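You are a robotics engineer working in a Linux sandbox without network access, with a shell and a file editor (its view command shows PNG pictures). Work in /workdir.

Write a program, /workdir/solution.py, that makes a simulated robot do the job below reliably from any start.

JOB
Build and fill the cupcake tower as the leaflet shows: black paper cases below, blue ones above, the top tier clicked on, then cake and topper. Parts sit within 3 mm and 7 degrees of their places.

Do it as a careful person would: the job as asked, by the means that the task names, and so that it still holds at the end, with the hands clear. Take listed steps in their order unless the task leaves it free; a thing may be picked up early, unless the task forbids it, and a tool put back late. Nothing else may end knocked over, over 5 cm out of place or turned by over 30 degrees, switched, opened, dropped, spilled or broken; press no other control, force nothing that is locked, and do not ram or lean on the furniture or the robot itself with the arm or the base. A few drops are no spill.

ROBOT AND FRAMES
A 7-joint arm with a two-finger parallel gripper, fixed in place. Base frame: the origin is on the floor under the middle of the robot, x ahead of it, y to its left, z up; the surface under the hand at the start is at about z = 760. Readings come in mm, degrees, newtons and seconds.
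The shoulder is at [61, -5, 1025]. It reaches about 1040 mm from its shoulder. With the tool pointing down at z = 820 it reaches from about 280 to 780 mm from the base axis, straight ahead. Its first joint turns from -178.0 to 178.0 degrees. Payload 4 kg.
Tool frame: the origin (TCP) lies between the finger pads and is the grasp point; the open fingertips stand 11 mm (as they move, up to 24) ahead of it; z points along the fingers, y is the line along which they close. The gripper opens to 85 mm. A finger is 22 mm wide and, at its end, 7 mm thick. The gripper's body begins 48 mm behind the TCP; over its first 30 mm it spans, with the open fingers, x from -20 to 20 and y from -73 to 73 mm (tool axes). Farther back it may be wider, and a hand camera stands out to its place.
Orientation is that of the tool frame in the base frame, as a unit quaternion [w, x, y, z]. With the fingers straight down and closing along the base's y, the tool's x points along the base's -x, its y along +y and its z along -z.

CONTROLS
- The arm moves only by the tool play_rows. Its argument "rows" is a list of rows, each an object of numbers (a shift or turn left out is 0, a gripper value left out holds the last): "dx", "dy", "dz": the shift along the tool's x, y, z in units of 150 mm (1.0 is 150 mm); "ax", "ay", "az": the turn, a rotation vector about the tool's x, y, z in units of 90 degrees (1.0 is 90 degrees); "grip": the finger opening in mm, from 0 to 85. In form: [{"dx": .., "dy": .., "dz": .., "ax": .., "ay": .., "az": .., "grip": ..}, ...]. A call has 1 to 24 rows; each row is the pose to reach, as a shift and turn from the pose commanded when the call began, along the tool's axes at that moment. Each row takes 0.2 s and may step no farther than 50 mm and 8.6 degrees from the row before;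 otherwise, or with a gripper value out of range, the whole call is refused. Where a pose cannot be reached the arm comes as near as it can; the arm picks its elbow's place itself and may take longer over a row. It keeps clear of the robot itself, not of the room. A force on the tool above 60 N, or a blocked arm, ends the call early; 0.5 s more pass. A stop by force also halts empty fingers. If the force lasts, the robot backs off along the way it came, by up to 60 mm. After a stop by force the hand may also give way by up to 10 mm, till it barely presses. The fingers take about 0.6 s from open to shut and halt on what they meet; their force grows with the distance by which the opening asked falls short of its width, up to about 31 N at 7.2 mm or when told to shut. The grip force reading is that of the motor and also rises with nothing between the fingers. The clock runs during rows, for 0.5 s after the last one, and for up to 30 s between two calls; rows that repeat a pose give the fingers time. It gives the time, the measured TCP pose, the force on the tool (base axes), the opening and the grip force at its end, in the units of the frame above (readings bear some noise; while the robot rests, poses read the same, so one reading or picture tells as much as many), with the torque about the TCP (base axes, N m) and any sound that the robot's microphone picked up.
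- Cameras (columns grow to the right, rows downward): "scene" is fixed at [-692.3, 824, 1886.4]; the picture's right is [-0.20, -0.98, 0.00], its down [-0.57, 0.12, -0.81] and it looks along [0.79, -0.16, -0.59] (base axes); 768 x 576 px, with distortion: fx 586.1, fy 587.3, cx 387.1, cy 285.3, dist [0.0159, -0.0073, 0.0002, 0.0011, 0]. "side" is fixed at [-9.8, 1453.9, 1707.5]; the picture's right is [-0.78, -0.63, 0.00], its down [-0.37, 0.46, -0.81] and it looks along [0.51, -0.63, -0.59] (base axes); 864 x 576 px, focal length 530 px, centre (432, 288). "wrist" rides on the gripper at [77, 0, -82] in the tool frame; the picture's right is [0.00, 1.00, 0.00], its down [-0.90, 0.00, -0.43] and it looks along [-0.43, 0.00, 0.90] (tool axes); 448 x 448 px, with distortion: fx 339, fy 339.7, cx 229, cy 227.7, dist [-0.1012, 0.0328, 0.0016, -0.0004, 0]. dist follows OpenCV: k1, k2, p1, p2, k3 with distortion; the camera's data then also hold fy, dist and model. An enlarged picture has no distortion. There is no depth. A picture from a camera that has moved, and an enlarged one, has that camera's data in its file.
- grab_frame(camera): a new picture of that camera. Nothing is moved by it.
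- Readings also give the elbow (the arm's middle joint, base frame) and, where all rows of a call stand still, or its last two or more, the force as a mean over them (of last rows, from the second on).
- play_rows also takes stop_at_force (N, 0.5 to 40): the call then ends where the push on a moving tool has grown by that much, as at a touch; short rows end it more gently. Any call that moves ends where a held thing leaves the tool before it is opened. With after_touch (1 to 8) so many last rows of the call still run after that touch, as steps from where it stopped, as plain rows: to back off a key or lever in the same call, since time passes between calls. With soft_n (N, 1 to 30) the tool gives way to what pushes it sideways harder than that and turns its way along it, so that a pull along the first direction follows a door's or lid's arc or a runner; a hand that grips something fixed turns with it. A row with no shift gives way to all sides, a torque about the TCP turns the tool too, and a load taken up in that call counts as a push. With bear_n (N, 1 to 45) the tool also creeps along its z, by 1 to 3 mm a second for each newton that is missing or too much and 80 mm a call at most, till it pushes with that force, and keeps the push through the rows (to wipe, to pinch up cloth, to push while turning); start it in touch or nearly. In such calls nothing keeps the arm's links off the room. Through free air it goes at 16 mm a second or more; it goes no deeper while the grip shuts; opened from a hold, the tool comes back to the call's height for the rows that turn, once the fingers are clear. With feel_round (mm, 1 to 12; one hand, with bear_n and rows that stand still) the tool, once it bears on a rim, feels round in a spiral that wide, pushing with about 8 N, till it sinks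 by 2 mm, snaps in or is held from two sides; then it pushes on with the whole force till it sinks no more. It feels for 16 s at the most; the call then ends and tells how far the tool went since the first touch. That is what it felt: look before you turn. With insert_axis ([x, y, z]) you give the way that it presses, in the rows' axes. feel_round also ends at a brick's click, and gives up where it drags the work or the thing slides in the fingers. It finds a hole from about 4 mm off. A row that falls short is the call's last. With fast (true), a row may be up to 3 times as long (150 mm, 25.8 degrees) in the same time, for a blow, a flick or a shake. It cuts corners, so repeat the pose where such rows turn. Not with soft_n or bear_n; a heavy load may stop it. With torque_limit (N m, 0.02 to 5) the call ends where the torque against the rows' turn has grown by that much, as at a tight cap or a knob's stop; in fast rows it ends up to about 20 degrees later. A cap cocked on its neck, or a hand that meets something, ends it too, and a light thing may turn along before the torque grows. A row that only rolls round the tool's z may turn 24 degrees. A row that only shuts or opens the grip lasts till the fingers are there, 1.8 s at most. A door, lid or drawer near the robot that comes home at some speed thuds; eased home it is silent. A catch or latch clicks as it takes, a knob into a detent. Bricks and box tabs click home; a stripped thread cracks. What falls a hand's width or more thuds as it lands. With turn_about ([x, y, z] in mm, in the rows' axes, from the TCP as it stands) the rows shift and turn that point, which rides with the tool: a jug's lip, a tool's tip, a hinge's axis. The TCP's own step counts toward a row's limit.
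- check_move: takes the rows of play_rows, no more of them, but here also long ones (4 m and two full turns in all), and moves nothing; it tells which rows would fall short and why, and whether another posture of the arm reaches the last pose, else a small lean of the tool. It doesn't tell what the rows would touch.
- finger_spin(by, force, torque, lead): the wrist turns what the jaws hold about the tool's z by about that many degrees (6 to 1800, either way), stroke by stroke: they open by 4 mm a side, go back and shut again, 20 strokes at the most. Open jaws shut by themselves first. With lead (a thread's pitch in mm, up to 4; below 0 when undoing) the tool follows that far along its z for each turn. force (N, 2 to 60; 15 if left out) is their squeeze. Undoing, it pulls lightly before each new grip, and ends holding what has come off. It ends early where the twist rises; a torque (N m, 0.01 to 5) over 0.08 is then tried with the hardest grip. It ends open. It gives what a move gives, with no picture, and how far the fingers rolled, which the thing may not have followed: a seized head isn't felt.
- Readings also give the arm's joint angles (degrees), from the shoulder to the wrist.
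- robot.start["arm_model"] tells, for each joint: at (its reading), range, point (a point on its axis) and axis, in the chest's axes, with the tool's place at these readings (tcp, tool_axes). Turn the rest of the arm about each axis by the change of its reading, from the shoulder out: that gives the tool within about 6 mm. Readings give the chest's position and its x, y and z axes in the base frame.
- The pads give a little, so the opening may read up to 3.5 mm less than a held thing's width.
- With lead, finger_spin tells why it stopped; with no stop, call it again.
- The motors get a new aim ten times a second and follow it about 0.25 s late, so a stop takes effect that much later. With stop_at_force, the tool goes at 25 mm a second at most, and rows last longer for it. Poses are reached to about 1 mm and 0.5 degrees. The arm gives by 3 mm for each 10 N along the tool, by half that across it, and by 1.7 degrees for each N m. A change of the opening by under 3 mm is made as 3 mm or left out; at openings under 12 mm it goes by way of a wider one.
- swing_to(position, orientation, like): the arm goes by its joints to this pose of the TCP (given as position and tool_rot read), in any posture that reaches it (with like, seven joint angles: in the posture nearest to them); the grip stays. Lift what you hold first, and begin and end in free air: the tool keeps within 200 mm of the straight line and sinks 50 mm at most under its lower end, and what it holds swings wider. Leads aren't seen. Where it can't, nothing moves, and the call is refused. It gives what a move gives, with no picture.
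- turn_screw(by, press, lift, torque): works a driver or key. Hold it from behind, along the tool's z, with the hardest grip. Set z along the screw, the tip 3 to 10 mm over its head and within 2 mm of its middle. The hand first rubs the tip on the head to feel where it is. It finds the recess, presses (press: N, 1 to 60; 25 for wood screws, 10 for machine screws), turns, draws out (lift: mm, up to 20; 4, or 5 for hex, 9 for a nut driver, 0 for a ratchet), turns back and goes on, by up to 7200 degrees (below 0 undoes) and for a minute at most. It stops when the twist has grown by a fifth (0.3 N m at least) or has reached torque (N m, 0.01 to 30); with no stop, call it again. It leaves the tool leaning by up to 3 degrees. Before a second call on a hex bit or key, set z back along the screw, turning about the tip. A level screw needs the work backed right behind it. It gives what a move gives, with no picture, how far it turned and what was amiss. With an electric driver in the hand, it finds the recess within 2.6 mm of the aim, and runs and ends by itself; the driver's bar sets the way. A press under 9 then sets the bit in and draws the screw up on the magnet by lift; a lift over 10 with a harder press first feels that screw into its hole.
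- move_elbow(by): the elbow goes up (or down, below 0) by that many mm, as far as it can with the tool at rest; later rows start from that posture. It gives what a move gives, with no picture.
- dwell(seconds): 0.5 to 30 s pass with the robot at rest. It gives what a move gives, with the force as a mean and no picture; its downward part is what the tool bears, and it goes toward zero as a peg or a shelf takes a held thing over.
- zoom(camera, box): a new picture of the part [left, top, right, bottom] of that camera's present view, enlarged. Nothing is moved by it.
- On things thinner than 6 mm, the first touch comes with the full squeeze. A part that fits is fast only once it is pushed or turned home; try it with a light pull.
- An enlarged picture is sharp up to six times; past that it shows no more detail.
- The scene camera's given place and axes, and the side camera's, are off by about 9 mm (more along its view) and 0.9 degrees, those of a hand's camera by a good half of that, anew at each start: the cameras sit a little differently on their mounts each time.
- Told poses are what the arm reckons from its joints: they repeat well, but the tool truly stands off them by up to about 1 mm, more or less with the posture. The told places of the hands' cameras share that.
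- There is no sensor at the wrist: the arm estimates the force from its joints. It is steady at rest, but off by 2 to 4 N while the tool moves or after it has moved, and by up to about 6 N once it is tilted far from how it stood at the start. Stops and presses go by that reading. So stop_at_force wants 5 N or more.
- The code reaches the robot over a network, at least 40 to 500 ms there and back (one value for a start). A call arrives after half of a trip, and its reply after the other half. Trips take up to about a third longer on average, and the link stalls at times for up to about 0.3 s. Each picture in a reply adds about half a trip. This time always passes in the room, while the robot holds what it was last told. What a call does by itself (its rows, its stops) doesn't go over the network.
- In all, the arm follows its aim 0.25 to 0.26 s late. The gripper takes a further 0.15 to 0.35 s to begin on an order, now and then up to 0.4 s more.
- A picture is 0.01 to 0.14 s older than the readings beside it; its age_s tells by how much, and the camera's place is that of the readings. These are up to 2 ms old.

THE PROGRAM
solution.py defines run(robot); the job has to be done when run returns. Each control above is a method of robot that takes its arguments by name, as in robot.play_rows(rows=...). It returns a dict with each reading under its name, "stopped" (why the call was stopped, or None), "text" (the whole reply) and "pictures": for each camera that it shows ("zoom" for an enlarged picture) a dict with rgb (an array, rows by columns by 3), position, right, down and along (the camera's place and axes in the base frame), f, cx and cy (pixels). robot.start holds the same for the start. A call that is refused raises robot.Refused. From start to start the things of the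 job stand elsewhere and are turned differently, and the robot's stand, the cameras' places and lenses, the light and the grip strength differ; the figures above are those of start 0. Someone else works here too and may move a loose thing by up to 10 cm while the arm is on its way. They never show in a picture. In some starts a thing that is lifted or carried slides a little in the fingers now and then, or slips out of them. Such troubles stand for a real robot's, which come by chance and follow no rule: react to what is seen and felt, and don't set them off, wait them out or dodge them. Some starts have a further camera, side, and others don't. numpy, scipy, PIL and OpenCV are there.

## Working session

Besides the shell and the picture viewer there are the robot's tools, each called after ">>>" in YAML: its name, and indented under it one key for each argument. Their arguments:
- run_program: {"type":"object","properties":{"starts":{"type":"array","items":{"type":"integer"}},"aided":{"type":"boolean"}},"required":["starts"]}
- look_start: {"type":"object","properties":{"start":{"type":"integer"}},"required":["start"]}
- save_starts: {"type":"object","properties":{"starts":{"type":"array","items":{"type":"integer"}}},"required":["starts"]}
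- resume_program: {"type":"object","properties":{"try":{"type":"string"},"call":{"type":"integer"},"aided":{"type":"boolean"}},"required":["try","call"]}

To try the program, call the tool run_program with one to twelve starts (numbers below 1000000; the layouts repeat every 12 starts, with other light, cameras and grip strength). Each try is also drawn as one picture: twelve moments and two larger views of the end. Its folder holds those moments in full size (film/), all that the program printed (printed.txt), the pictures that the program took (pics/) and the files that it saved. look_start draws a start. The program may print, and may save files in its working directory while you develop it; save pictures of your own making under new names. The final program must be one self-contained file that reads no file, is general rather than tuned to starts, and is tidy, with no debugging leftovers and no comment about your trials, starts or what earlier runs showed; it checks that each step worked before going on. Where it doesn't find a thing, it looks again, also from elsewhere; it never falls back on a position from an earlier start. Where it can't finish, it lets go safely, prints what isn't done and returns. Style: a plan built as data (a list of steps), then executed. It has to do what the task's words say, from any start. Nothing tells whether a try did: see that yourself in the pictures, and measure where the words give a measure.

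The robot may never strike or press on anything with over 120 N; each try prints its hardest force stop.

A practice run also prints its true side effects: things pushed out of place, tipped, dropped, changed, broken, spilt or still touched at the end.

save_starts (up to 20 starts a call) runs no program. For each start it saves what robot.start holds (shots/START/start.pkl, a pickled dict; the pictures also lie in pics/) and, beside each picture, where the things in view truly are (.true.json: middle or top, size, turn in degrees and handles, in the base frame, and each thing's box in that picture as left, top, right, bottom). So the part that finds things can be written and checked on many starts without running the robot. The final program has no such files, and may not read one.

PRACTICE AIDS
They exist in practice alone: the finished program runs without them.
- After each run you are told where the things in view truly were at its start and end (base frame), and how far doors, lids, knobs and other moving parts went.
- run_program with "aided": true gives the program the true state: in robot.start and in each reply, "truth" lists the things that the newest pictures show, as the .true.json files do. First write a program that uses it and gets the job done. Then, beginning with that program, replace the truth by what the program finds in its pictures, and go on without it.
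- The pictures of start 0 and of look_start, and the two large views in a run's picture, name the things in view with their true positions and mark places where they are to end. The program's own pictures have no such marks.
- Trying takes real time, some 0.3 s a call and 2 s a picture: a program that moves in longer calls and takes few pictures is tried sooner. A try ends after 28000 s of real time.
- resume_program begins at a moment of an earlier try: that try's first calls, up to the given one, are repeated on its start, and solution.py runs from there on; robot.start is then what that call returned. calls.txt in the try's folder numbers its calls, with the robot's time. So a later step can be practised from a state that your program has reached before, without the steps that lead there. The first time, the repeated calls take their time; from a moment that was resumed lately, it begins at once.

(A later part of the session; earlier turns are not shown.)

```bash
cd /workdir && cat src/c_kinds.py src/h_eyes.py
```

```text
# ---------------------------------------------------------------- the parts (origin under the middle, z up)

WELL_RADIUS, WELL_DEPTH, PEG_SIDE, PEG_HEIGHT = 19.4, 5.0, 14.0, 12.0


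@dataclass
class Hold:
    """Where the fingers take a part."""
    height: float
    width: float
    dip: float              # how far the fingertips reach past that height
    squeeze: float = 0.0    # the opening that is asked for
    sides: tuple = None     # the turns about its axis from which it can be taken; None: any
    rolls: tuple = (0,)     # a ring between the fingers can roll, and can be taken rolled by so much
    shifts: tuple = (0,)    # how far from the middle of the fingers it may be taken
    gape: float = None      # the opening with which the fingers come to it


@dataclass(eq=False)
class Kind:
    name: str
    lathes: list            # how it looks
    solids: list            # the room it takes: cylinders (radius, from height, to height)
    holds: tuple = ()       # the best one first
    rests: tuple = ()       # how else than upright it may rest: (tilt, height of the origin, turn about its axis)
    yaws: tuple = (0,)      # the turns about its axis at which its outline differs
    beads: list = None      # red spots on top, which show how it is turned
    soft: bool = False
    twins: tuple = ()       # other poses in which it looks much the same

    @property
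    def shows_turn(self):
        return len(self.yaws) > 1 or self.beads is not None

    @property
    def height(self):
        return max(top for _, _, top in self.solids)

    @property
    def size(self):
        return np.hypot(max(radius for radius, _, _ in self.solids), self.height / 2)

    def twins_of(self, T):
        """The other poses that a lying part could be mistaken to have."""
        return [T @ twin for twin in self.twins if tilt_of(T) > 45 and tilt_of(T @ twin) < 110]


@dataclass(eq=False)
class Thing:
    kind: Kind
    pose: np.ndarray
    seated: bool = False

    @property
    def middle(self):
        return apply(self.pose, Z * self.kind.height / 2)

    def distance(self, points):
        """How far the points are outside it."""
        p = apply(inv(self.pose), points)
        r = np.hypot(p[..., 0], p[..., 1])
        return np.min([outside(r - radius, np.abs(p[..., 2] - (low + high) / 2) - (high - low) / 2)
                       for radius, low, high in self.kind.solids], axis=0)

    def hull(self, margin=0.0):
        """Points all over it."""
        return apply(self.pose, [r * heading(a) + Z * z for radius, low, high in self.kind.solids
                                 for r in np.arange(radius + margin, 0, -22) for z in (low, (low + high) / 2, high + margin)
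                                 for a in np.linspace(0, 360, max(6, int(r / 2.5)), endpoint=False)])


def wells(count, radius, first):
    return [radius * heading(first + 360 / count * k) for k in range(count)]


def square_peg(height):
    return [(10, height, UNKNOWN), (10, height + PEG_HEIGHT, UNKNOWN), (0, height + PEG_HEIGHT, UNKNOWN)]


def plate(radius, low, high):
    return [(0, low, SHADE), (radius, low, RED), (radius, high, RED), (radius - .45, high, WHITE)]


def tier(radius, top, hub, places):
    body = plate(radius, top - 10, top) + [(16.5, top, UNKNOWN), (16.5, hub, UNKNOWN)] + square_peg(hub)
    well = [(0, top - WELL_DEPTH, SKY), (WELL_RADIUS, top - WELL_DEPTH, SHADE), (WELL_RADIUS, top, SHADE)]
    return [Lathe(body, holes=[(x, y, WELL_RADIUS) for x, y, _ in places])] + [Lathe(well, pose(p)) for p in places]


def pillar(name, band, peg):
    body = [(0, 0, SHADE), (16, 0, WHITE), (16, 16, WHITE), (13.5, 20.5, WHITE), (13.5, 26.1, band),
            (13.5, 42.1, WHITE), (13.5, 51.8, WHITE), (16, 56, WHITE), (16, 62.2, WHITE)]
    return Kind(name, [Lathe(body + peg)], [(16, 0, 62), (10, 62, peg[-1][1])], [Hold(59, 32, 19)], [(90, 16, 0)],
                twins=[pose(Z * 68.2, X * 180)])


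def cupcake(name, case, icing):
    paper = [(0, .5, case), (17.95, .5, case), (22.35, 28.4, icing), (0, 28.4, icing)]
    swirl = [(20, -3, icing), (22.5, 2.3, icing), (21.2, 5.2, icing), (16.7, 10.5, UNKNOWN), (17, 17, UNKNOWN),
             (12, 20, TRIM), (0, 20, TRIM)]
    rope = np.array([(-3.3, 3.65, 50.05), (1, 11.65, 50), (6.5, -2.1, 47.5), (13.3, -8.7, 43.5)])
    return Kind(name, [Lathe(paper), Lathe(swirl, pose((-.75, 0, 30), (5, -.8, 0)))], [(23, 0, 40), (19, 40, 55)],
                [Hold(30, 45, 16, 40.7)], [(81, 17.5, 0), (125, 39, 0)], beads=rope, soft=True)


def life_ring():
    tube = [(13 + 5 * x, 4.05 * y, WHITE) for x, y, _ in heading(np.arange(10, 371, 20))]
    stick = [(0, 0, WHITE), (2, 0, WHITE), (2, 5, UNKNOWN), (2, 18, WHITE), (2, 33, WHITE)]       # partly in a stand
    return [Lathe(tube, pose(Z * 50, X * 90) @ spin(45), stripes=40), Lathe(stick)]


BOTTOM_WELLS, MIDDLE_WELLS = wells(6, 76.1, 0), wells(4, 52.1, 45)
BOTTOM = Kind("bottom tier", tier(104.65, 28, 36, BOTTOM_WELLS), [(105, 0, 28), (16, 28, 36), (10, 36, 48)],
              yaws=range(0, 60, 12))
MIDDLE = Kind("middle tier", tier(78.6, 10, 24, MIDDLE_WELLS), [(79, 0, 10), (16, 10, 24), (10, 24, 36)],
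              [Hold(19, 32, 6)], yaws=range(0, 90, 15))
TOP = Kind("top tier", [Lathe(plate(42.5, 12, 20) + [(6.4, 20, WHITE), (6.4, 38, WHITE), (4.4, 40, WHITE), (0, 40, WHITE)])],
           [(16, 0, 12), (43, 12, 20), (6.4, 20, 40)], [Hold(33, 13, 10)], [(25, 0, 0)])
RED_PILLAR = pillar("red banded pillar", RED, square_peg(62.2))
BLUE_PILLAR = pillar("blue banded pillar", NAVY, [(6.6, 62.2, WHITE), (6.6, 69, WHITE), (4.6, 71.2, WHITE), (0, 71.2, WHITE)])
CHOCOLATE = cupcake("cupcake in a black case", BLACK, TAN)
VANILLA = cupcake("cupcake in a blue case", FLORAL, WHITE)
CAKE = Kind("cake", [Lathe([(0, 0, SHADE), (27.55, 0, UNKNOWN), (29.5, 1.5, UNKNOWN), (28.9, 2.6, SHADE), (27.55, 3.9, WHITE),
                            (27.55, 39, WHITE), (26, 42.5, WHITE), (23, 44, WHITE), (2.55, 44, BLACK), (0, 44, BLACK)])],
            [(28.5, 0, 44)], [Hold(26, 55, 16, 49.5)], [(14, 3, 0), (90, 27.5, 0)], soft=True)
TOPPER = Kind("topper", life_ring(), [(2, 0, 32), (18, 32, 68)],
              [Hold(50, 8.3, 14, 3, (0, 180)), Hold(50, 36, 8, 31, (90, 270), (0, 15, -15)),
               Hold(50, 36, 2, 31, (90, 270), (0, 15, -15, 30, -30, 45, -45), (0, 9, -9))],
              [(88, 3, 90), (76, 4, 0)], range(0, 180, 22),
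              twins=[pose(Z * 50, Y * turn) @ pose(-Z * 50) for turn in (90, 180, 270)])


# ---------------------------------------------------------------- looking

class Eyes:
    """Takes pictures, and keeps the room's things where the pictures show them."""

    def __init__(self, robot, arm, room):
        self.robot, self.arm, self.room = robot, arm, room
        self.mount, self.white = np.eye(4), None
        self.wrist = robot.start["pictures"]["wrist"]
        self.outlooks = itertools.cycle([(50, 33), (105, 20), (25, 36), (75, 38), (125, 25)])

    def picture(self, camera, box):
        return self.robot.zoom(camera=camera, box=[int(edge) for edge in box])["pictures"]["zoom"]

    def view(self, thing=None, margin=12.0):
        """What the hand's camera sees, enlarged round the thing."""
        size = np.array(self.wrist["rgb"].shape[1::-1])
        box, blur = (0, 0, *size), 4.0
        if thing is not None:
            p = apply(inv(self.arm.pose @ LENS @ self.mount), thing.middle)
            half = int(np.clip(self.wrist["f"] * (thing.kind.size + margin) / p[2], 40, size.min() / 2))
            centre = np.clip([self.wrist["cx"], self.wrist["cy"]] + self.wrist["f"] * p[:2] / p[2], half, size - half)
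            box, blur = (*(centre - half), *(centre + half)), 2.3 * size[0] / (thing.kind.size + margin)
        fingers = [apply(self.arm.pose, corners) for corners in finger_corners(self.arm.opening)]
        return View(self.picture("wrist", box), self.mount, fingers, self.white, blur)

    def aim(self, target, turn, slant, distance):
        """Brings the camera to look at the target, so far off the vertical, and turned from looking away from the robot."""
        yaw = bearing(target - self.arm.shoulder) + turn
        upright = tool((0, 0, 0), yaw, heading(yaw - 90) * (slant - angle_between(LENS[:3, 2], Z)))
        camera = upright @ LENS
        for farther in (0, 60, -60, 120, -120):
            goal = self.arm.within_reach(placed(upright, target - (distance + farther) * camera[:3, 2] - camera[:3, 3]), 180)
            if self.room.clearance([goal], self.arm.balls(WIDE))[0] > 20 and self.arm.route(goal) is not None:
                self.arm.travel(goal)
                self.arm.grip(WIDE)
                return True
        return False

    def views_from(self, stations, thing=None):
        return [self.view(thing) for station in stations if self.aim(*station)]

    def places_to_try(self):
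        """Where the fixed cameras show something like the bottom tier; then all round."""
        level = Z * self.room.level
        places = around(level + self.arm.shoulder * [1, 1, 0], 900, 10)
        places = places[(norm(places - level) > 250) & (places[:, 0] > -200)]
        for camera, picture in self.robot.start["pictures"].items():
            if camera != "wrist":
                views = [View(self.picture(camera, (0, 0, *picture["rgb"].shape[1::-1])))]
                yield from (T[:3, 3] for T in guesses(views, BOTTOM, places, 2))
        yield from (level + 600 * heading(angle) for angle in (45, 15, -15, -45, 75, -75))

    def find_table(self):
        """Finds the bottom tier and the leaflet; the tier also tells how the camera sits on the hand."""
        for place in self.places_to_try():
            for _ in range(2):
                first = self.views_from([(place + Z * 28, -70, 25, 420)])
                for T in guesses(first, BOTTOM, around(place, 220, 8), 1):
                    self.white, place = first[0].white, T[:3, 3]
                    if refine(first, BOTTOM, T, [], (15, 15, 15, 1, 1, 8), (14, 8, 4, 2))[1] > .4:
                        tier = self.calibrate(T)
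                        if tier is not None:
                            return tier
        raise Trouble("the bottom tier is not to be seen")

    def calibrate(self, T):
        target = T[:3, 3] + Z * 28
        stations = [(-90, 40, 340), (-90, 25, 210), (-140, 5, 330), (180, 0, 330),
                    (160, 25, 210), (140, 15, 330), (90, 35, 340), (60, 25, 210)]
        views = self.views_from([(target, *station) for station in stations])
        T, met, mount = fit(views, BOTTOM, T, T, [15, 15, 10, 0, 0, 8], (18, 10, 5, 2.5, 1.2), mount=self.mount)
        table, clear = leaflet_foot(views, T[:3, 3])
        if len(views) < 4 or met < .6 or clear < .4:
            return None
        self.mount, self.room.level, self.room.table = mount, T[2, 3], table
        T = T @ spin(60 * peg_scores(views, T @ pose(Z * 36), (0, 60, 120)).argmax())
        return Thing(BOTTOM, T @ spin(180 * (T[:3, 1] @ table[:3, 1] < 0)), seated=True)

    def grounds(self, views, seated):
        """Where loose parts may be, on the table and on the tiers, with the views in which the tower doesn't mislead."""
        places = np.vstack([apply(self.room.table, STRIP.reshape(-1, 3) + Z * z) for z in (0, BOARD)])
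        grounds = [([view.without(seated) for view in views], places)]
        for tier in (thing for thing in seated if thing.kind in (BOTTOM, MIDDLE)):
            radius, _, top = tier.kind.solids[0]
            higher = [thing for thing in seated if thing.pose[2, 3] > tier.pose[2, 3]]
            places = around(apply(tier.pose, Z * (top - 2)), radius, GRID)
            grounds.append(([view.without(higher, tier) for view in views], places))
        return grounds

    def survey(self, kinds):
        """Looks over the table for loose parts of these kinds, from more sides while some are missing or doubtful."""
        room, views = self.room, []
        loose, seated = ([thing for thing in room.things if thing.seated == state] for state in (False, True))
        targets = [apply(room.table, [x, -170, 20]) for x in (-440, -160, 160, 440)]
        for turn, slant in itertools.islice(self.outlooks, 2):
            views += self.views_from([(target, turn, slant, 400) for target in targets] +
                                     [(target, -turn, slant, 400) for target in targets[::-1]])
            loose, doubtful = find(self.grounds(views, seated), Counter(kinds), seated, loose)
            P('survey', len(kinds), len(loose), len(doubtful))
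            if len(loose) == len(kinds):
                break
        room.things = seated + loose + doubtful
        self.map_cloth([view.without(room.things) for view in views])

    def map_cloth(self, views):
        points = apply(self.room.table, STRIP + Z * BOARD / 2)
        unseen = ~np.any([view.shows(view.project(points)) for view in views], axis=0)
        nearest = tuple(distance_transform_edt(unseen, return_distances=False, return_indices=True))
        bare = np.pad(share(views, points, CLOTH)[nearest] > .5, 1)
        inside = np.where(bare, distance_transform_edt(bare) - .5, .5 - distance_transform_edt(~bare))
        self.room.cloth = GRID * inside[1:-1, 1:-1]

    def measure(self, thing, views, slack, reaches=(6, 3, 1.5, 1)):
        """Fits a thing anew; tells whether it was there (None if it is hidden). Of a seated one only the edges count."""
        others = [other for other in self.room.things + self.arm.carried() if other is not thing]
        T, met = refine(views, thing.kind, thing.pose, others, slack, reaches)
        seen = met > .45 if thing.seated else met > .55 and rate(views, thing.kind, T, np.zeros((1, 3)), False, 41)[0] > .45
        DEBUG('measure', thing.kind.name, T, thing.pose, met, rate(views, thing.kind, T, np.zeros((1, 3)), False, 41)[0])
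        if seen:
            thing.pose = T
        return None if np.isnan(met) else bool(seen)

    def inspect(self, thing, views=()):
        """Measures a thing from two sides, taking the views that are lacking; tells whether it was there."""
        others = [other for other in self.room.things if other is not thing]

        def worth(turn):
            toward = heading(bearing(thing.middle - self.arm.shoulder) + turn)
            sight = thing.middle + np.arange(30, 200, 10)[:, None] * unit(Z - toward)
            across = [abs(np.cross(toward, heading(bearing(thing.middle - view.eye)))[2]) for view in views]
            return min([20] + [other.distance(sight).min() for other in others]) + 12 * sum(across)

        views, turns = list(views), [-45, 45, -70, 70, -95, 95, -125, 125]
        while turns and len(views) < 2:
            turn = max(turns, key=worth)
            turns.remove(turn)
            views += self.views_from([(thing.middle, turn, 45 if abs(turn) < 100 else 30, 240 + thing.kind.size)], thing)
        near, far = ((3, 3, 3, 4, 4, 4), (5, 2.5, 1.2, 1)), ((6, 6, 8, 8, 8, 10), (13, 8, 4, 2, 1))
        if thing.kind.twins_of(thing.pose):
            ways = [refine(views, thing.kind, T, others, *near)[0] for T in [thing.pose, *thing.kind.twins_of(thing.pose)]]
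            P('twins', [round(float(sharpness(views, thing.kind, T)), 4) for T in ways])
            thing.pose = max(ways, key=lambda T: sharpness(views, thing.kind, T))
        return self.measure(thing, views, *near) or self.measure(thing, views, *far)

    def slide_of(self, views, held):
        """How far the held part has slid down, going by its colours; and how well they then fit."""
        slides = np.arange(-4, 16, .5)
        scores = rate(views, held.kind, held.pose, -slides[:, None] * Z, False, 121)
        P('slide', slides[scores.argmax()], scores.max().round(2))
        return slides[scores.argmax()], scores.max()

    def measure_slide(self):
        """Follows the held part if it has slid down in the fingers; tells whether it is there."""
        held = self.arm.carried()[0]
        slide, score = self.slide_of([self.view(held, 18)], held)
        if score > .5 and abs(slide) > 1:
            self.arm.load.pose = inv(self.arm.pose) @ raised(held.pose, -slide)
        return score > .5

    def measure_load(self, hold):
        """Sees how the held part, maybe squashed, slid or swung, sits in the fingers; gives the view if it is there."""
        arm = self.arm
        held = arm.carried()[0]
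        views = [self.view(held, 18)]
        pads = placed(arm.pose, apply(held.pose, Z * hold.height))
        squash = min((arm.opening + 1) / hold.width, 1) if held.kind.soft else 1
        squashing = arm.pose @ np.diag([1, squash, 1, 1]) @ inv(arm.pose)
        others = [other for other in self.room.things if norm(other.middle - held.middle) < 220]
        rolling = np.array([0, 0, 0, 8, 0, 8]) * (len(hold.rolls) > 1)
        near = (rolling + [.8, .4, 2.5, .7, 2.5, 1.5], (4, 2, 1, 1))
        far = (rolling + [4, .5, 8, 5 if held.kind.soft else 1, 10, 4], (13, 8, 4, 2, 1))

        def attempt(start, slack, reaches):
            T, met, _ = fit(views, held.kind, squashing @ start, pads, slack, reaches, others)
            DEBUG('load', held.kind.name, inv(arm.pose) @ mended(inv(squashing) @ T), arm.load.pose, met, 0)
            return met, mended(inv(squashing) @ T)

        def mishaps():
            """Where else it may be, and how good a fit makes it needless to try there."""
            yield raised(held.pose, -self.slide_of(views, held)[0]), near, .8
            yield held.pose, far, .8
            for swing in (20, -20, 40, -40, 60, -60):
                yield nudged(held.pose, pads, [0, 0, 0, 0, swing, 0]), far, .6

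        met, T = attempt(held.pose, *near)
        for start, scope, enough in mishaps() if met < .8 else ():
            if met < enough:
                moved = attempt(start, *scope)
                met, T = moved if moved[0] > max(met + .12, .55) else (met, T)
        if met < .45:
            return None
        if held.kind.soft and tilt_of(T) > 45:      # how it is rolled counts only once it is upright
            T = aligned(placed(held.pose, T[:3, 3]), T[:3, 2])
        arm.load.pose = inv(arm.pose) @ T
        return views
```

```bash
cd /workdir && cat raw.sh; f=$(ls -d runs/045_start89*); sed -n '/=== step 14/,$p' $f/log.txt | sed -E 's/ +/ /g' | cut -c1-220 | head -60
```

```text
#!/bin/bash
# raw.sh RUN 'from-regex' N : compact raw log
f=$(ls -d /workdir/runs/$1*)/log.txt
sed -n "/$2/,\$p" $f | sed -E 's/j \[[^]]*\] //; s/\[.mean force: [^]]*\]//; s/: the force on.*/ FORCE/; s/; the commanded.*//; s/ +/ /g; s/ rate 0.00//; s/.stop_at_force.: //; s/ play / /' | grep -v '^load -\?[2468]0' | cut -c1-120 | head -$3
=== step 14 top tier call 628
merits [27.3]
 #629 play 16 1602.0 [646.4, 188.8, 937.2] j [20, 40, -11, 73, 28, 61, 106] F [-1.6, -1.0, 0.3] o 85.3 0.1 
 #630 pic 175 after [159, 164, 295, 300]
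 #631 play 22 1608.2 [659.5, 122.0, 937.2] j [18, 37, 11, 77, -7, 53, 13] F [-1.1, -0.1, 1.4] o 85.3 0.1 
 #632 play 22 1613.5 [672.6, 55.8, 937.3] j [15, 41, 32, 75, -41, 65, -81] F [0.0, -2.4, 0.4] o 85.3 0.1 
 #633 play 3 1615.1 [674.7, 45.8, 936.8] j [15, 43, 36, 74, -45, 68, -95] F [-1.4, -1.4, -1.0] o 85.3 0.0 
 #634 pic 176 after [159, 164, 295, 300]
measure top tier [726. 138.3 768.2] y3.2 t26.8 d [0.1 0.3 0.4] [ 0.8 -0.1 -0.3] met 0.99 rate 1.00
 #635 play 4 g=33.0 1618.6 [674.6, 45.8, 937.1] j [15, 42, 36, 74, -45, 68, -95] F [-1.4, -1.6, -0.9] o 33.1 0.0 ['mean force: [-1.44, -1.58, -0.88]']
 #636 move 0 {'by': 200} 1620.8 [674.8, 45.5, 937.3] j [2, 40, 10, 73, -27, 61, -106] F [-1.2, -0.6, -0.9] o 33.1 0.0 ['out of reach, approached as far as the arm can: row 1']
 #637 play 19 1625.7 [738.5, 106.3, 888.5] j [0, 64, -8, 31, -7, 86, -20] F [-1.9, -1.8, -0.3] o 33.1 0.1 
 #638 pic 177 hover [131, 123, 323, 315]
measure top tier [726.1 138.4 768.2] y3.2 t26.8 d [ 0.1 0.1 -0. ] [ 0. -0. -0.] met 1.00 rate 1.01
 #639 play 2 1628.1 [737.6, 110.8, 868.7] j [1, 63, -8, 36, -7, 81, -20] F [-0.2, -1.7, -0.4] o 33.1 0.1 
 #640 play 5 {'stop_at_force': 7} 1631.3 [736.6, 124.0, 814.8] j [2, 66, -8, 40, -7, 74, -20] F [-1.9, -1.6, -0.3] o 33.1 0.1 
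 #641 play 4 g=0.0 1633.6 [737.1, 123.9, 815.2] j [2, 66, -8, 40, -7, 75, -20] F [-1.9, -0.6, 0.3] o 12.8 24.5 ['mean force: [-1.72, -0.74, 0.17]']
 #642 play 4 1635.3 [736.9, 124.1, 843.5] j [2, 64, -8, 38, -7, 78, -20] F [-0.6, -0.1, -2.8] o 0.0 19.7 stopped in row 4: the held thing left the tool; the commanded pose is now the measured one ['stopped in row 4: the 
TROUBLE the top tier has slipped
 #643 play 4 g=25.0 1637.7 [736.9, 124.0, 843.6] j [2, 64, -8, 38, -7, 78, -20] F [-0.6, -0.3, -2.8] o 24.9 0.1 ['mean force: [-0.61, -0.22, -2.74]']
 #644 play 7 1640.3 [738.6, 105.0, 915.7] j [1, 63, -8, 28, -8, 90, -21] F [-1.1, -1.8, -1.0] o 24.9 0.1 
 #645 play 14 1644.4 [440.2, 344.0, 1119.2] j [37, 26, 1, 60, -10, 92, -102] F [-0.7, -0.7, -0.7] o 24.9 0.0 
 #646 play 4 g=85.0 1647.0 [440.6, 343.9, 1118.9] j [37, 26, 1, 60, -10, 92, -102] F [-0.6, -0.8, -0.8] o 85.3 0.0 ['mean force: [-0.62, -0.83, -0.73]']
 #647 pic 178 recover [0, 0, 448, 448]
 #648 play 22 1653.2 [343.2, 413.0, 1118.5] j [42, 24, -25, 64, 11, 88, 0] F [-1.1, -2.1, -0.6] o 85.3 0.1 
 #649 play 19 1658.0 [259.7, 472.8, 1119.0] j [50, 33, -47, 58, 33, 98, 87] F [-0.8, -1.6, 0.4] o 85.3 0.0 
 #650 pic 179 recover [0, 0, 448, 448]
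measure middle tier [387.5 460.7 858. ] y128.3 t0.2 d [-0.2 -0. 0. ] [ 0. 0.1 -0.3] met 0.90 rate 0.27
 #651 play 4 1661.2 [285.6, 443.6, 1115.9] j [43, 25, -50, 74, 38, 87, 99] F [-2.2, -1.3, 0.4] o 85.3 0.2 
 #652 pic 180 recover [159, 163, 295, 299]
 #653 move 0 {'by': 200} 1664.7 [285.7, 443.6, 1116.0] j [62, 19, -17, 74, 24, 81, 109] F [-0.9, -1.7, 0.7] o 85.3 0.1 ['out of reach, approached as far as the arm can: row 1']
 #654 play 22 1670.2 [341.8, 403.6, 1115.7] j [59, 14, 4, 79, 0, 73, 8] F [-2.5, 0.2, -0.7] o 85.3 0.1 
 #655 play 22 1675.6 [397.4, 363.8, 1115.7] j [55, 17, 25, 77, -24, 80, -92] F [-1.6, -0.9, -0.8] o 85.3 0.1 
 #656 play 3 1677.2 [405.0, 359.0, 1116.5] j [54, 19, 28, 76, -28, 82, -106] F [-1.4, -0.6, -1.7] o 85.3 0.0 
 #657 pic 181 recover [159, 162, 295, 298]
measure top tier [387.9 464.6 943.8] y-50.4 t1.1 d [ 0.4 3.9 -0.3] [ 0.9 -0.6 -0. ] met 0.20 rate 0.28
measure top tier [388.1 466.2 945.1] y-50.4 t1.2 d [0.6 5.5 1. ] [ 0.9 -0.8 -0. ] met 0.16 rate 0.31
 #658 play 12 1682.6 [125.2, 601.8, 1036.2] j [90, 36, 19, 60, -18, 78, -138] F [-0.3, -1.6, -1.2] o 85.3 0.1 
 #659 pic 182 survey [0, 0, 448, 448]
 #660 play 9 1686.4 [273.9, 389.8, 1036.3] j [79, 14, 29, 95, -15, 66, -132] F [-2.6, -1.5, -1.6] o 85.3 0.1 
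 #661 pic 183 survey [0, 0, 448, 448]
 #662 play 8 1689.8 [418.5, 181.7, 1037.1] j [60, 9, 46, 102, -16, 65, -129] F [-2.1, -1.4, -0.4] o 85.3 0.0 
 #663 pic 184 survey [0, 0, 448, 448]
 #664 move 0 {'by': 200} 1692.0 [418.5, 181.9, 1036.8] j [61, 9, 46, 102, -15, 65, -129] F [-1.8, -1.2, -0.3] o 85.3 0.1 ['out of reach, approached as far as the arm can: row 1']
 #665 play 7 1694.6 [567.9, 25.9, 1036.1] j [31, 27, 51, 83, -30, 75, -123] F [-2.6, -1.2, 0.5] o 85.3 0.0 
 #666 pic 185 survey [0, 0, 448, 448]
 #667 move 0 {'by': 200} 1697.6 [567.4, 26.4, 1036.6] j [17, 23, 27, 82, -18, 70, -133] F [-1.9, -1.4, -1.0] o 85.3 0.1 ['out of reach, approached as far as the arm can: row 1']
 #668 play 22 1703.0 [559.8, 77.7, 1037.5] j [8, 21, 0, 83, -1, 66, -20] F [-1.9, -1.0, 0.0] o 85.3 0.1 
 #669 play 22 1708.4 [550.3, 130.5, 1036.8] j [0, 24, -27, 82, 18, 69, 93] F [-1.8, -1.0, 0.7] o 85.3 0.0 
 #670 play 7 1710.8 [547.6, 146.8, 1037.0] j [-4, 26, -38, 81, 25, 71, 128] F [-1.9, -1.8, 1.1] o 85.3 0.1 
 #671 pic 186 survey [0, 0, 448, 448]
 #672 move 0 {'by': 200} 1713.6 [547.5, 147.2, 1037.1] j [2, 24, -28, 81, 20, 70, 132] F [-0.9, -2.0, 0.9] o 85.3 0.1 ['out of reach, approached as far as the arm can: row 1']
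 #673 play 8 1716.3 [346.8, 281.4, 1037.7] j [15, 12, -42, 100, 17, 65, 129] F [-0.9, -3.1, 0.0] o 85.3 0.0 
 #674 pic 187 survey [0, 0, 448, 448]
 #675 move 0 {'by': 200} 1718.5 [347.2, 280.9, 1037.7] j [14, 12, -42, 100, 16, 65, 130] F [-0.6, -2.6, -0.1] o 85.3 0.1 ['out of reach, approached as far as the arm can: row 1']
 #676 play 8 1721.1 [159.7, 434.8, 1037.2] j [45, 21, -51, 92, 25, 69, 123] F [-0.1, -2.1, 0.5] o 85.3 0.1 
 #677 pic 188 survey [0, 0, 448, 448]
 #678 move 0 {'by': 200} 1723.7 [160.3, 434.4, 1036.7] j [51, 18, -40, 92, 20, 67, 128] F [-1.0, -1.8, -0.3] o 85.3 0.1 ['out of reach, approached as far as the arm can: row 1']
 #679 play 8 1726.3 [2.9, 602.0, 1036.8] j [80, 41, -41, 58, 34, 82, 130] F [-1.4, -1.4, -0.2] o 85.3 0.0 
 #680 pic 189 survey [0, 0, 448, 448]
```

```bash
cd /workdir && f=$(ls -d runs/045_start88*); grep -n -B12 -A3 'row 1 steps' $f/log.txt | sed -E 's/ +/ /g' | cut -c1-260 | head -50; cat dev.py; cat exp17.py
```

```text
887-load a blue case [-6.6 -0. 54.4] y5.1 t170.3 d [-2.1 -0.1 19.2] [ 2.730e+01 -1.000e-01 -1.578e+02] met 0.51 rate 0.00
888-load a blue case [-6.8 0.1 38. ] y-22.0 t167.0 d [-2.3 0.1 2.8] [-34.5 0.2 170. ] met 0.11 rate 0.00
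889-load a blue case [ 5.4 0.2 30.4] y-34.5 t174.5 d [ 9.9 0.2 -4.8] [ -6.3 3.9 160.5] met 0.59 rate 0.00
890-load a blue case [-11. 0.5 41.4] y163.5 t153.2 d [-6.4 0.5 6.3] [ -0.8 -16.8 -0.1] met 0.46 rate 0.00
891-load a blue case [ 7.4 0.2 31.7] y164.2 t160.5 d [11.9 0.1 -3.4] [-0.2 29.5 -0. ] met 0.53 rate 0.00
892-load a blue case [-22.2 1. 28.2] y172.4 t131.4 d [-17.7 1. -6.9] [ -6.7 -38.3 7.8] met 0.16 rate 0.00
893-load a blue case [17.6 -2.2 23.5] y160.4 t135.1 d [ 22.1 -2.2 -11.6] [ 4.1 54.8 -0.4] met 0.30 rate 0.00
894-load a blue case [-29. 0.1 14.7] y142.7 t111.7 d [-24.5 0.1 -20.5] [ 0.4 -58.3 -0.8] met 0.09 rate 0.00
895- #654 play 3 1616.0 [241.2, 717.0, 846.2] j [71, 65, -12, 35, 8, 71, 17] F [-0.3, 0.1, 0.3] o 41.1 0.1 stopped in row 1: the held thing left the tool; the commanded pose is now the measured one ['stopped in row 1: the held thing left the tool; the commande
896-DROP cupcake in a blue case [-358. -99. 57.]
897- #655 play 3 g=59.0 1617.7 [241.3, 717.3, 846.2] j [71, 65, -12, 35, 8, 71, 17] F [0.6, -0.7, -0.9] o 59.3 0.1 ['mean force: [0.55, -0.66, -0.86]']
898- #656 play 4 g=40.7 1619.5 [241.3, 717.3, 846.3] j [71, 65, -12, 35, 8, 71, 17] F [0.6, -0.8, -1.0] o 41.1 0.0 ['mean force: [0.58, -0.72, -0.91]']
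899:TROUBLE row 1 steps farther than a row can; nothing moved
900- #657 pic 195 load [58, 112, 394, 448]
901-load a blue case [ 5.4 0.1 31.3] y-34.8 t174.8 d [ 0. -0.1 0.9] [-0.1 -0.3 -0.3] met 0.12 rate 0.00
902-slide 15.5 0.09
# ---- development helpers (not part of the final program)
import pickle, time as _time
_LOG=[]
def P(*a):
    with open('log.txt','a') as f: f.write(' '.join(str(x) for x in a)+'\n')
class Spy:
    """logs every call and keeps the pictures"""
    def __init__(s,robot): s._r=robot; s.start=robot.start; s.Refused=robot.Refused; s.state=robot.start; s.truth=robot.start.get('truth'); s.n=0
    def __getattr__(s,name):
        def call(**kw):
            r=getattr(s._r,name)(**kw); s.n+=1
            if r.get('truth'): s.truth=r['truth']
            if 'position' in r:
                s.state=r
                extra=[l for l in r['text'].split('\n') if l.split(':')[0] not in ('clock','position','tool_rot','ft_force','ft_torque','opening','grip_force','joint angles','elbow','chest position','chest axes') and not l.startswith('joints allow')]
                o={k:v for k,v in kw.items() if k!='rows'}
                g=kw['rows'][-1].get('grip') if 'rows' in kw else None
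                P('  #%d'%s.n,name[:4],len(kw.get('rows',[])),'g=%.1f'%g if g is not None else '',o or '',r['clock'],r['position'],'j',[int(round(x)) for x in r['joint angles']],'F',r['ft_force'],'o',r['opening'],r['grip_force'],r['stopped'] or '',extra or '')
            elif r['pictures']:
                pic=list(r['pictures'].values())[0]
                _LOG.append(dict(n=s.n,tag=TAG[0],pic=pic,state={k:v for k,v in s.state.items() if k not in('pictures','truth','arm_model')},truth=r.get('truth')))
                P('  #%d'%s.n,'pic',len(_LOG)-1,TAG[0],kw.get('box'))
            else: P('  #%d'%s.n,name,r['text'][:200])
            return r
        return call
    def save(s): pickle.dump(_LOG,open('log.pkl','wb'))
TAG=['']
def sh(T): return f'{T[:3,3].round(1)} y{bearing(T[:3,0]):.1f} t{tilt_of(T):.1f}'
def DEBUG(what,name,T,T0,met,rt):
    D=inv(T0)@T; P(what,name[-12:],sh(T),'d',(T[:3,3]-T0[:3,3]).round(1),turn_of(T@inv(T0)).round(1),'met %.2f rate %.2f'%(met,rt))
def dump(b): pickle.dump(dict(mount=b.eyes.mount,white=b.eyes.white,table=b.room.table,cloth=b.room.cloth,things=[(t.kind.name,t.pose) for t in b.room.things]),open('state.pkl','wb'))
KINDS={k.name:k for k in (BOTTOM,MIDDLE,TOP,CAKE,RED_PILLAR,BLUE_PILLAR,TOPPER,CHOCOLATE,VANILLA)}
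_SNAPS={}
def snap(b,i):
    """the builder's state before step i, for resume_program"""
    r=b.robot; th=b.room.things
    _SNAPS[i]=dict(n=r.n,mount=b.eyes.mount,white=b.eyes.white,table=b.room.table,level=b.room.level,cloth=None if b.room.cloth is None else b.room.cloth.astype(np.float16),
        things=[(t.kind.name,t.pose,t.seated) for t in th],done=[th.index(s.thing) if s.thing else None for s in b.plan],
        start={k:v for k,v in r.start.items() if k in('arm_model','chest position')},wrist={k:(v if k!='rgb' else v.shape) for k,v in b.eyes.wrist.items()})
    pickle.dump(_SNAPS,open('snaps.pkl','wb'))
def restore(robot,S):
    robot.start=dict(robot.start,**S['start']); robot.start['pictures']={'wrist':dict(S['wrist'],rgb=np.zeros(S['wrist']['rgb'],np.uint8))}; robot.n=S['n']
    b=Builder(robot,make_plan()); b.eyes.mount,b.eyes.white=S['mount'],S['white']; b.room.table,b.room.level,b.room.cloth=S['table'],S['level'],S['cloth'].astype(float)
    b.room.things=[Thing(KINDS[n],T,s) for n,T,s in S['things']]
    for s,k in zip(b.plan,S['done']): s.thing=None if k is None else b.room.things[k]
    return b
_print=print
def print(*a,**k):
    if not str(a[0] if a else '').startswith(('Looking again','The ')): _print(*a,**k)
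# lets parts fall on purpose, to exercise the recovery
RATE={'cup':.3,'other':.85}; SKIP=()
def run(robot):
    robot=Spy(robot); b=Builder(robot,make_plan()); rng=np.random.default_rng(int(abs(robot.start['position'][0]*10+robot.start['pictures']['wrist']['rgb'].sum()))); left=[None]; orig=b.arm.play; out=[]
    def play(poses,grip=None,**opt):
        if left[0] is not None and b.arm.load is not None and grip is None and not opt:
            cum=np.cumsum(norm(np.diff(np.array([b.arm.command]+list(poses))[:,:3,3],axis=0)))
            if cum[-1]>left[0]:
                k=int(np.argmax(cum>left[0])); left[0]=None; hold=b.hand.hold; orig(poses[:k+1])
                P('DROP',b.arm.load.kind.name,apply(inv(b.room.table),(b.arm.pose@b.arm.load.pose)[:3,3]).round()); out.append(str(i))
                orig([b.arm.command]*3,hold.width+14); orig([b.arm.command]*4,hold.squeeze)
                if not b.arm.load.kind.soft: return "the held thing left the tool"
                return orig(poses[k+1:]) if len(poses)>k+1 else None
            left[0]-=cum[-1]
        return orig(poses,grip,**opt)
    b.arm.play=play
    try:
        for i,step in enumerate(b.plan):
            if i in SKIP: continue
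            cup=step.kind in (CHOCOLATE,VANILLA)
            left[0]=rng.uniform(25,170) if i and rng.random()<RATE['cup' if cup else 'other'] else None
            snap(b,i); P('=== step',i,step.kind.name,'call',robot.n); f=b.carry_out(step)
            if i==0: dump(b)
            if f:
                b.hand.let_go(); P('FAILED',f); out.append('FAILED %d'%i)
                if i in (1,8,9,14,15): break
        print('drops',*out)
    finally: robot.save()
```

```bash
cd /workdir && cat o44.py; f=$(ls -d runs/045_start89*); sed -n '/=== step 14/,$p' $f/log.txt | grep -E -A3 "g=0.0" | sed -E 's/ +/ /g' | cut -c1-170 | head -40; grep -l "measure top tier .* t2[0-9]\." runs/0[34]*/log.txt
```

```text
from off import *
L,S,V=opened(sys.argv[1]); ims=[]; key=sys.argv[2]
for i in map(int,sys.argv[3:]):
    ims.append(L[i]['pic']['rgb']); print(i,L[i]['tag'],[(t['centre'],t.get('tilt'),t.get('yaw')) for t in L[i]['truth'] or [] if key in t['name']][:3])
mont(ims,3,400,'v/a.png')
 #641 play 4 g=0.0 1633.6 [737.1, 123.9, 815.2] j [2, 66, -8, 40, -7, 75, -20] F [-1.9, -0.6, 0.3] o 12.8 24.5 ['mean force: [-1.72, -0.74, 0.17]']
 #642 play 4 1635.3 [736.9, 124.1, 843.5] j [2, 64, -8, 38, -7, 78, -20] F [-0.6, -0.1, -2.8] o 0.0 19.7 stopped in row 4: the held thing left the tool; the commanded pos
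TROUBLE the top tier has slipped
 #643 play 4 g=25.0 1637.7 [736.9, 124.0, 843.6] j [2, 64, -8, 38, -7, 78, -20] F [-0.6, -0.3, -2.8] o 24.9 0.1 ['mean force: [-0.61, -0.22, -2.74]']
--
 #689 play 4 g=0.0 1756.7 [740.7, 133.2, 807.7] j [25, 72, 56, 38, -52, 85, -114] F [-1.5, -0.7, 1.0] o 12.8 25.1 ['mean force: [-1.51, -0.62, 1.07]']
 #690 play 4 1758.5 [740.8, 133.1, 836.3] j [24, 70, 56, 35, -51, 88, -115] F [-1.9, -1.7, -2.5] o 12.8 24.8 
 #691 move 0 {'by': 200} 1761.3 [741.3, 132.6, 836.2] j [15, 66, 17, 34, -15, 81, -126] F [-1.5, -1.1, -1.0] o 12.8 25.4 ['out of reach, approached as far as the arm can:
 #692 play 5 1763.5 [720.6, 129.8, 930.5] j [15, 59, 17, 33, -15, 90, -126] F [-2.0, -0.8, -1.8] o 12.8 24.7 
--
 #694 play 4 g=0.0 1768.0 [720.4, 129.6, 930.3] j [15, 58, 17, 33, -15, 90, -126] F [-2.2, -0.8, -0.3] o 0.0 20.5 ['mean force: [-2.07, -0.79, -0.37]']
TROUBLE the top tier has slipped
 #695 play 4 g=25.0 1770.2 [720.4, 129.6, 930.3] j [15, 58, 17, 33, -15, 90, -126] F [-2.1, -0.9, -0.4] o 24.9 0.0 ['mean force: [-2.08, -0.81, -0.37]']
 #696 play 7 1772.6 [721.1, 128.9, 1004.3] j [12, 63, 17, 9, -16, 108, -129] F [-1.9, -0.8, -0.6] o 24.9 0.2 
--
 #739 play 4 g=0.0 1892.3 [787.5, 52.9, 815.2] j [-3, 68, 2, 37, -22, 72, 6] F [-1.0, -1.1, -1.1] o 29.6 25.2 ['mean force: [-1.0, -1.23, -0.9]']
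TROUBLE the top tier has slipped
 #740 play 4 g=41.6 1894.5 [787.5, 52.9, 815.2] j [-3, 68, 2, 37, -22, 71, 6] F [-1.1, -1.2, -0.9] o 42.0 0.1 ['mean force: [-1.0, -1.2, -0.93]']
 #741 play 7 1896.9 [779.9, 28.2, 886.4] j [-6, 63, 2, 34, -22, 79, 5] F [-1.8, -1.1, -0.1] o 42.0 0.1 
--
 #782 play 4 g=0.0 2014.3 [785.5, 53.3, 815.9] j [3, 66, 13, 40, -26, 70, -17] F [-1.0, -1.3, 0.3] o 31.9 25.3 ['mean force: [-1.0, -1.44, 0.19]']
TROUBLE the top tier has slipped
 #783 play 4 g=43.9 2016.7 [785.5, 53.3, 816.0] j [3, 66, 13, 40, -26, 70, -17] F [-0.9, -1.6, 0.0] o 44.1 0.0 ['mean force: [-0.95, -1.5, 0.08]']
 #784 play 7 2019.2 [776.0, 37.2, 888.6] j [1, 60, 13, 38, -24, 77, -18] F [-0.5, -1.3, -0.4] o 44.1 0.0 
--
 #830 play 4 g=0.0 2145.0 [785.8, 53.9, 815.7] j [-2, 67, -2, 37, -11, 70, -21] F [-1.3, -1.6, 1.6] o 31.9 24.4 ['mean force: [-1.46, -1.51, 1.37]']
TROUBLE the top tier has slipped
 #831 play 4 g=43.9 2147.4 [785.8, 53.9, 815.7] j [-2, 67, -2, 37, -11, 70, -21] F [-1.4, -1.5, 1.2] o 44.1 0.0 ['mean force: [-1.47, -1.5, 1.3]']
 #832 play 7 2149.9 [777.5, 38.2, 888.5] j [-3, 62, -2, 35, -11, 78, -21] F [-0.6, -1.3, -1.5] o 44.1 0.1 
--
 #875 play 4 g=0.0 2268.4 [786.1, 54.0, 816.6] j [2, 66, 11, 38, -24, 71, -15] F [-1.4, -1.7, 0.4] o 31.9 24.9 ['mean force: [-1.48, -1.65, 0.02]']
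TROUBLE the top tier has slipped
 #876 play 4 g=43.9 2270.6 [786.0, 54.0, 816.6] j [2, 66, 11, 38, -24, 71, -15] F [-1.4, -1.6, -0.2] o 44.1 0.1 ['mean force: [-1.39, -1.56, -0.11]']
 #877 play 7 2273.0 [777.9, 37.6, 888.9] j [1, 62, 14, 35, -26, 79, -16] F [-2.8, -0.5, -0.4] o 44.1 0.1 
runs/032_start43/log.txt
runs/034_start53/log.txt
runs/035_start55/log.txt
runs/036_start65/log.txt
runs/036_start67/log.txt
runs/039_start1001/log.txt
runs/039_start1003/log.txt
runs/039_start1207/log.txt
runs/039_start1219/log.txt
runs/039_start1231/log.txt
runs/040_start1003/log.txt
runs/040_start1013/log.txt
runs/044_start79/log.txt
runs/045_start89/log.txt
```

```bash
cd /workdir && f=$(ls -d runs/045_start82*); ls $f | head -20; sed -n '/=== step 1 /,/=== step 2 /p' $f/log.txt | grep -v 'survey' | sed -E 's/j \[[^]]*\] //; s/\[.mean force: [^]]*\]//; s/: the force on.*/ FORCE/; s/; the commanded.*//; s/ +/ /g; s/ rate 0.00//; s/.stop_at_force.: //; s/ play / /' | grep -v 'move 0' | cut -c1-130 | grep -v -E '^ #[0-9]+ [0-9]+ [0-9.]+ \[[-0-9., ]+\] F \[[-0-9., ]+\] o 85' | head -120
```

```text
calls.txt
film
film.png
log.pkl
log.txt
pics
printed.txt
snaps.pkl
solution.py
state.pkl
=== step 1 red banded pillar call 39
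merits [43.6]
 #40 4 g=52.0 96.6 [58.9, 637.4, 1044.4] F [0.8, 0.5, 1.1] o 51.8 0.0 ']
 #41 22 101.7 [264.5, 451.4, 986.6] F [-0.8, 0.7, 0.2] o 51.8 0.2 
 #42 22 106.8 [470.4, 264.6, 928.0] F [-0.7, 1.1, -0.2] o 51.8 0.1 
 #43 8 109.1 [545.1, 197.1, 907.0] F [-1.8, 0.4, 0.1] o 51.8 0.0 
 #44 pic 18 hover [145, 114, 325, 294]
measure anded pillar [543.9 196.7 769.4] y-0.0 t0.3 d [-0.4 -0. 0.3] [ 0.2 -0.2 -0. ] met 1.00 rate 1.00
 #45 2 110.6 [543.7, 196.5, 886.9] F [-0.1, 0.9, 0.8] o 51.8 0.0 
 #46 5 {7} 113.5 [543.2, 196.9, 832.0] F [-0.6, 0.3, 0.8] o 51.8 0.0 
 #47 4 g=0.0 115.5 [543.4, 196.9, 832.7] F [-0.3, 0.4, 1.3] o 31.7 43.5 ']
 #48 4 117.0 [543.5, 197.4, 861.1] F [-0.6, -0.8, -1.8] o 31.7 43.3 
 #49 3 118.4 [543.5, 197.0, 913.6] F [0.0, 0.5, -1.4] o 31.7 43.8 
 #51 3 122.5 [534.5, 252.4, 913.6] F [-0.1, -0.2, 1.1] o 31.7 43.9 
DROP red banded pillar [ 137. -228. 90.]
 #52 3 g=46.0 124.2 [534.5, 251.5, 913.7] F [0.5, 0.2, 0.6] o 46.1 0.0 ', 'heard: thud']
 #53 4 g=0.0 126.1 [534.5, 251.5, 913.6] F [0.5, 0.3, 0.5] o 0.0 30.7 ']
TROUBLE the red banded pillar has slipped
 #54 4 g=44.0 128.5 [534.5, 251.5, 913.6] F [0.4, 0.2, 0.6] o 43.9 0.1 ']
 #55 7 131.4 [534.6, 252.2, 987.5] F [1.1, 0.0, -1.0] o 43.9 0.0 
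 #56 5 133.2 [537.7, 293.5, 1027.6] F [0.1, -0.8, -0.6] o 43.9 0.0 
 #57 4 g=85.0 135.2 [537.0, 293.9, 1027.3] F [-0.4, 0.7, -0.3] o 85.3 0.1 ']
 #58 pic 19 recover [0, 0, 448, 448]
 #61 pic 20 recover [0, 0, 448, 448]
measure bottom tier [508.6 418.6 760.4] y-48.7 t0.3 d [0.4 0.1 0.4] [ 0.1 -0.3 -0. ] met 0.81 rate 0.97
 #63 pic 21 recover [170, 159, 296, 285]
 #68 pic 22 recover [170, 159, 296, 285]
measure anded pillar [508.4 419.1 795.2] y-48.7 t1.5 d [-0.2 0.5 -1.3] [ 1.1 -0.9 -0. ] met 0.05 rate 0.17
measure anded pillar [510.1 419.5 794.1] y-48.7 t2.5 d [ 1.5 0.9 -2.4] [ 1.6 -2. -0. ] met 0.04 rate 0.17
merits [-inf]
twins [0.0727, 0.0602]
measure anded pillar [518.4 258.5 777. ] y-51.9 t90.1 d [-0. -0. 0.] [-0. -0. -0.] met 1.00 rate 1.01
 #92 4 g=41.0 226.6 [465.5, 179.7, 923.3] F [-0.3, 1.0, -1.1] o 40.7 0.1 ']
 #94 22 234.2 [439.3, 233.3, 922.1] F [0.6, 0.9, 0.3] o 40.7 0.0 
 #95 22 239.5 [412.6, 288.4, 922.7] F [-1.0, 1.9, -1.2] o 40.7 0.0 
 #96 2 240.5 [409.8, 293.6, 923.3] F [-0.3, 1.3, 0.0] o 40.7 0.1 
 #97 3 241.9 [410.4, 293.0, 849.4] F [-0.7, 2.2, 0.6] o 40.7 0.1 
 #98 pic 33 hover [150, 146, 320, 316]
measure anded pillar [517.4 258.3 776.7] y-43.9 t90.1 d [-1. -0.2 -0.3] [-0. -0. -0.] met 1.00 rate 1.01
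 #99 2 243.8 [420.9, 285.2, 856.8] F [-1.2, 1.9, -1.0] o 40.7 0.1 
 #100 pic 34 hover [147, 149, 319, 321]
measure anded pillar [517.4 258.1 777.1] y-153.4 t90.0 d [ 0. -0.2 0.3] [0.1 0.1 0. ] met 1.00 rate 1.01
 #101 2 245.4 [430.1, 285.0, 839.9] F [0.1, 1.5, 0.7] o 40.7 0.0 
 #102 5 {7} 248.3 [457.2, 285.8, 792.5] F [-1.3, 1.1, 0.4] o 40.7 0.0 
 #103 4 g=0.0 250.2 [457.1, 285.8, 792.7] F [-1.5, 1.5, 0.5] o 32.0 43.9 ']
 #104 4 251.6 [456.5, 285.3, 819.8] F [-0.3, 1.2, -1.8] o 32.0 43.8 
 #105 5 253.4 [457.1, 285.0, 916.8] F [0.3, 1.2, -1.9] o 32.0 43.3 
 #106 13 256.8 [356.4, 365.6, 916.9] F [1.8, -2.3, 1.3] o 32.0 43.7 
 #107 4 258.2 [355.3, 366.0, 850.7] F [-0.9, -2.5, 1.0] o 32.0 43.5 
 #108 pic 35 load [94, 164, 378, 448]
load anded pillar [-52.7 0. 43. ] y-32.5 t114.5 d [ 0.3 -0.3 0.2] [ 0. -0.8 0.3] met 0.97
peg yaw -13.5
 #109 1 259.9 [355.8, 364.9, 851.2] F [1.8, -1.5, 0.7] o 32.0 43.9 
 #110 pic 36 load [95, 166, 377, 448]
load anded pillar [-52.5 0.5 42.7] y-3.3 t114.5 d [ 0.3 0.5 -0.3] [-0. -0. -0.1] met 0.98
peg yaw 0.0
 #111 2 {8} 262.1 [356.0, 364.8, 829.5] F [1.0, -1.2, 1.9] o 32.0 43.8 
 #112 1 {6} 263.0 [355.5, 364.4, 826.2] F [0.6, -1.5, 5.5] o 32.0 43.7 
short 0.6819563721370514
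 #113 4 g=44.0 264.9 [355.5, 364.4, 824.3] F [0.5, -1.8, 3.2] o 44.3 0.0 ']
 #114 7 266.9 [414.3, 329.7, 855.5] F [-0.2, -2.1, 1.3] o 44.3 0.0 
merits [44.]
 #115 2 268.3 [414.6, 328.9, 898.6] F [0.5, -1.2, 0.1] o 44.3 0.0 
 #117 9 273.3 [341.8, 373.9, 898.4] F [-0.1, 0.2, -0.2] o 44.3 0.1 
 #118 4 g=52.0 275.2 [341.8, 373.9, 898.4] F [-0.2, 0.3, -0.2] o 52.6 0.1 ']
 #119 pic 37 hover [145, 116, 323, 294]
measure anded pillar [340.4 373.5 760.5] y150.0 t0.2 d [-1.1 -0.6 0.5] [ 0. -0.2 -0. ] met 1.00 rate 0.97
 #120 2 276.8 [340.1, 372.7, 878.8] F [-0.4, 0.6, 1.6] o 52.6 0.0 
 #121 5 {7} 279.6 [340.1, 373.4, 823.6] F [0.5, -0.1, 1.7] o 52.6 0.0 
 #122 4 g=0.0 281.7 [340.5, 373.6, 823.8] F [0.4, -0.1, 1.3] o 31.7 43.7 ']
 #123 4 283.2 [340.9, 373.7, 851.6] F [0.8, 0.4, -1.0] o 31.7 44.3 
 #124 4 284.8 [340.6, 373.9, 913.3] F [-0.1, 0.4, -1.6] o 31.7 44.0 
 #125 9 287.4 [507.9, 418.9, 913.0] F [-0.2, -0.1, -0.3] o 31.7 43.7 
 #126 1 288.3 [508.1, 419.3, 896.7] F [0.2, 0.2, 0.8] o 31.7 43.7 
 #127 pic 38 load [84, 125, 388, 429]
load anded pillar [-0.5 -0.6 64.3] y-0.1 t179.2 d [-0.8 -0.4 0.9] [ 0.3 -0.7 0. ] met 0.99
peg yaw 0.0
 #128 pic 39 base [0, 0, 448, 448]
measure bottom tier [506.8 420.3 760.4] y-48.2 t0.3 d [-1.8 1.6 -0.1] [-0. 0. 0.5] met 0.04 rate 0.18
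 #129 2 {8} 291.1 [508.5, 418.7, 876.4] F [0.0, 0.5, 1.8] o 31.7 43.7 
 #130 2 {6} 292.4 [508.9, 418.4, 860.0] F [0.1, 0.6, 2.0] o 31.7 43.3 
short -0.7088785860994449
 #131 4 g=44.0 294.3 [508.8, 418.4, 860.0] F [0.1, 0.7, 1.7] o 43.9 0.0 ']
 #132 7 296.4 [509.0, 417.1, 934.4] F [-1.0, -0.2, -0.4] o 43.9 0.1 
 #133 pic 40 after [144, 116, 322, 294]
 #134 22 301.8 [506.8, 363.2, 961.1] F [0.5, 0.2, 0.0] o 43.9 0.1 
 #135 17 305.9 [505.1, 320.8, 980.0] F [0.0, 0.9, -0.5] o 43.9 0.1 
 #136 4 g=85.0 308.0 [505.3, 320.8, 980.1] F [0.1, 1.0, -0.5] o 85.3 0.1 ']
 #137 pic 41 after [170, 160, 296, 286]
measure anded pillar [508.5 418.5 796.5] y131.3 t1.7 d [-0. -0.1 0.1] [ 1.7 -0.1 -0. ] met 0.03 rate 0.18
measure anded pillar [515.3 416. 799.5] y131.3 t3.6 d [ 6.7 -2.6 3.1] [-2.8 2.2 0. ] met 0.14 rate 0.18
TROUBLE the red banded pillar didn't stay in its place
 #139 pic 42 recover [0, 0, 448, 448]
 #143 pic 43 recover [0, 0, 448, 448]
measure bottom tier [507.7 424.4 760.4] y-48.5 t0.3 d [-0.9 5.7 -0. ] [ 0. -0. 0.2] met 0.08 rate 0.15
 #144 pic 44 cal [0, 0, 768, 576]
 #146 pic 45 cal [0, 0, 448, 448]
 #148 pic 46 cal [0, 0, 448, 448]
 #150 pic 47 cal [0, 0, 448, 448]
 #152 pic 48 cal [0, 0, 448, 448]
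 #154 pic 49 cal [0, 0, 448, 448]
 #156 pic 50 cal [0, 0, 448, 448]
 #158 pic 51 cal [0, 0, 448, 448]
 #160 pic 52 cal [0, 0, 448, 448]
 #162 pic 53 cal [0, 0, 448, 448]
merits [-inf]
twins [0.0705, 0.0573]
measure anded pillar [501.6 415.6 804.6] y-34.8 t90.1 d [-0. -0. 0.] [-0. -0. -0.] met 0.91 rate 1.02
 #190 4 g=52.0 435.6 [476.0, 340.9, 951.6] F [-0.7, 0.4, 0.3] o 52.6 0.1 ']
 #192 16 441.8 [404.4, 492.8, 951.5] F [-0.4, 0.9, 0.3] o 52.6 0.0 
 #193 3 443.1 [404.1, 492.9, 869.7] F [0.4, 0.4, 0.2] o 52.6 0.0 
 #194 pic 64 hover [144, 86, 324, 266]
measure anded pillar [502. 415.2 803. ] y141.0 t89.3 d [ 0.4 -0.3 -1.6] [ 0.5 0.6 -0.2] met 1.00 rate 1.02
 #195 2 444.6 [416.4, 483.7, 854.7] F [-1.6, 2.2, 0.2] o 52.6 0.0 
 #196 5 {7} 447.6 [446.7, 459.4, 816.0] F [-0.7, 2.4, 0.4] o 52.6 0.1 
 #197 4 g=0.0 449.5 [446.6, 459.6, 816.3] F [-0.8, 2.6, 0.6] o 31.7 43.6 ']
 #198 4 450.9 [446.8, 459.8, 844.7] F [0.2, 1.8, -2.5] o 31.7 44.1 
 #199 4 452.5 [446.6, 459.5, 920.4] F [-0.6, 1.1, -1.1] o 31.7 43.4 
 #200 14 456.0 [385.6, 423.3, 920.7] F [1.7, -1.3, 1.4] o 31.7 44.0 
 #201 4 457.5 [385.1, 423.1, 855.9] F [0.8, -2.0, 2.9] o 31.7 43.4 
```

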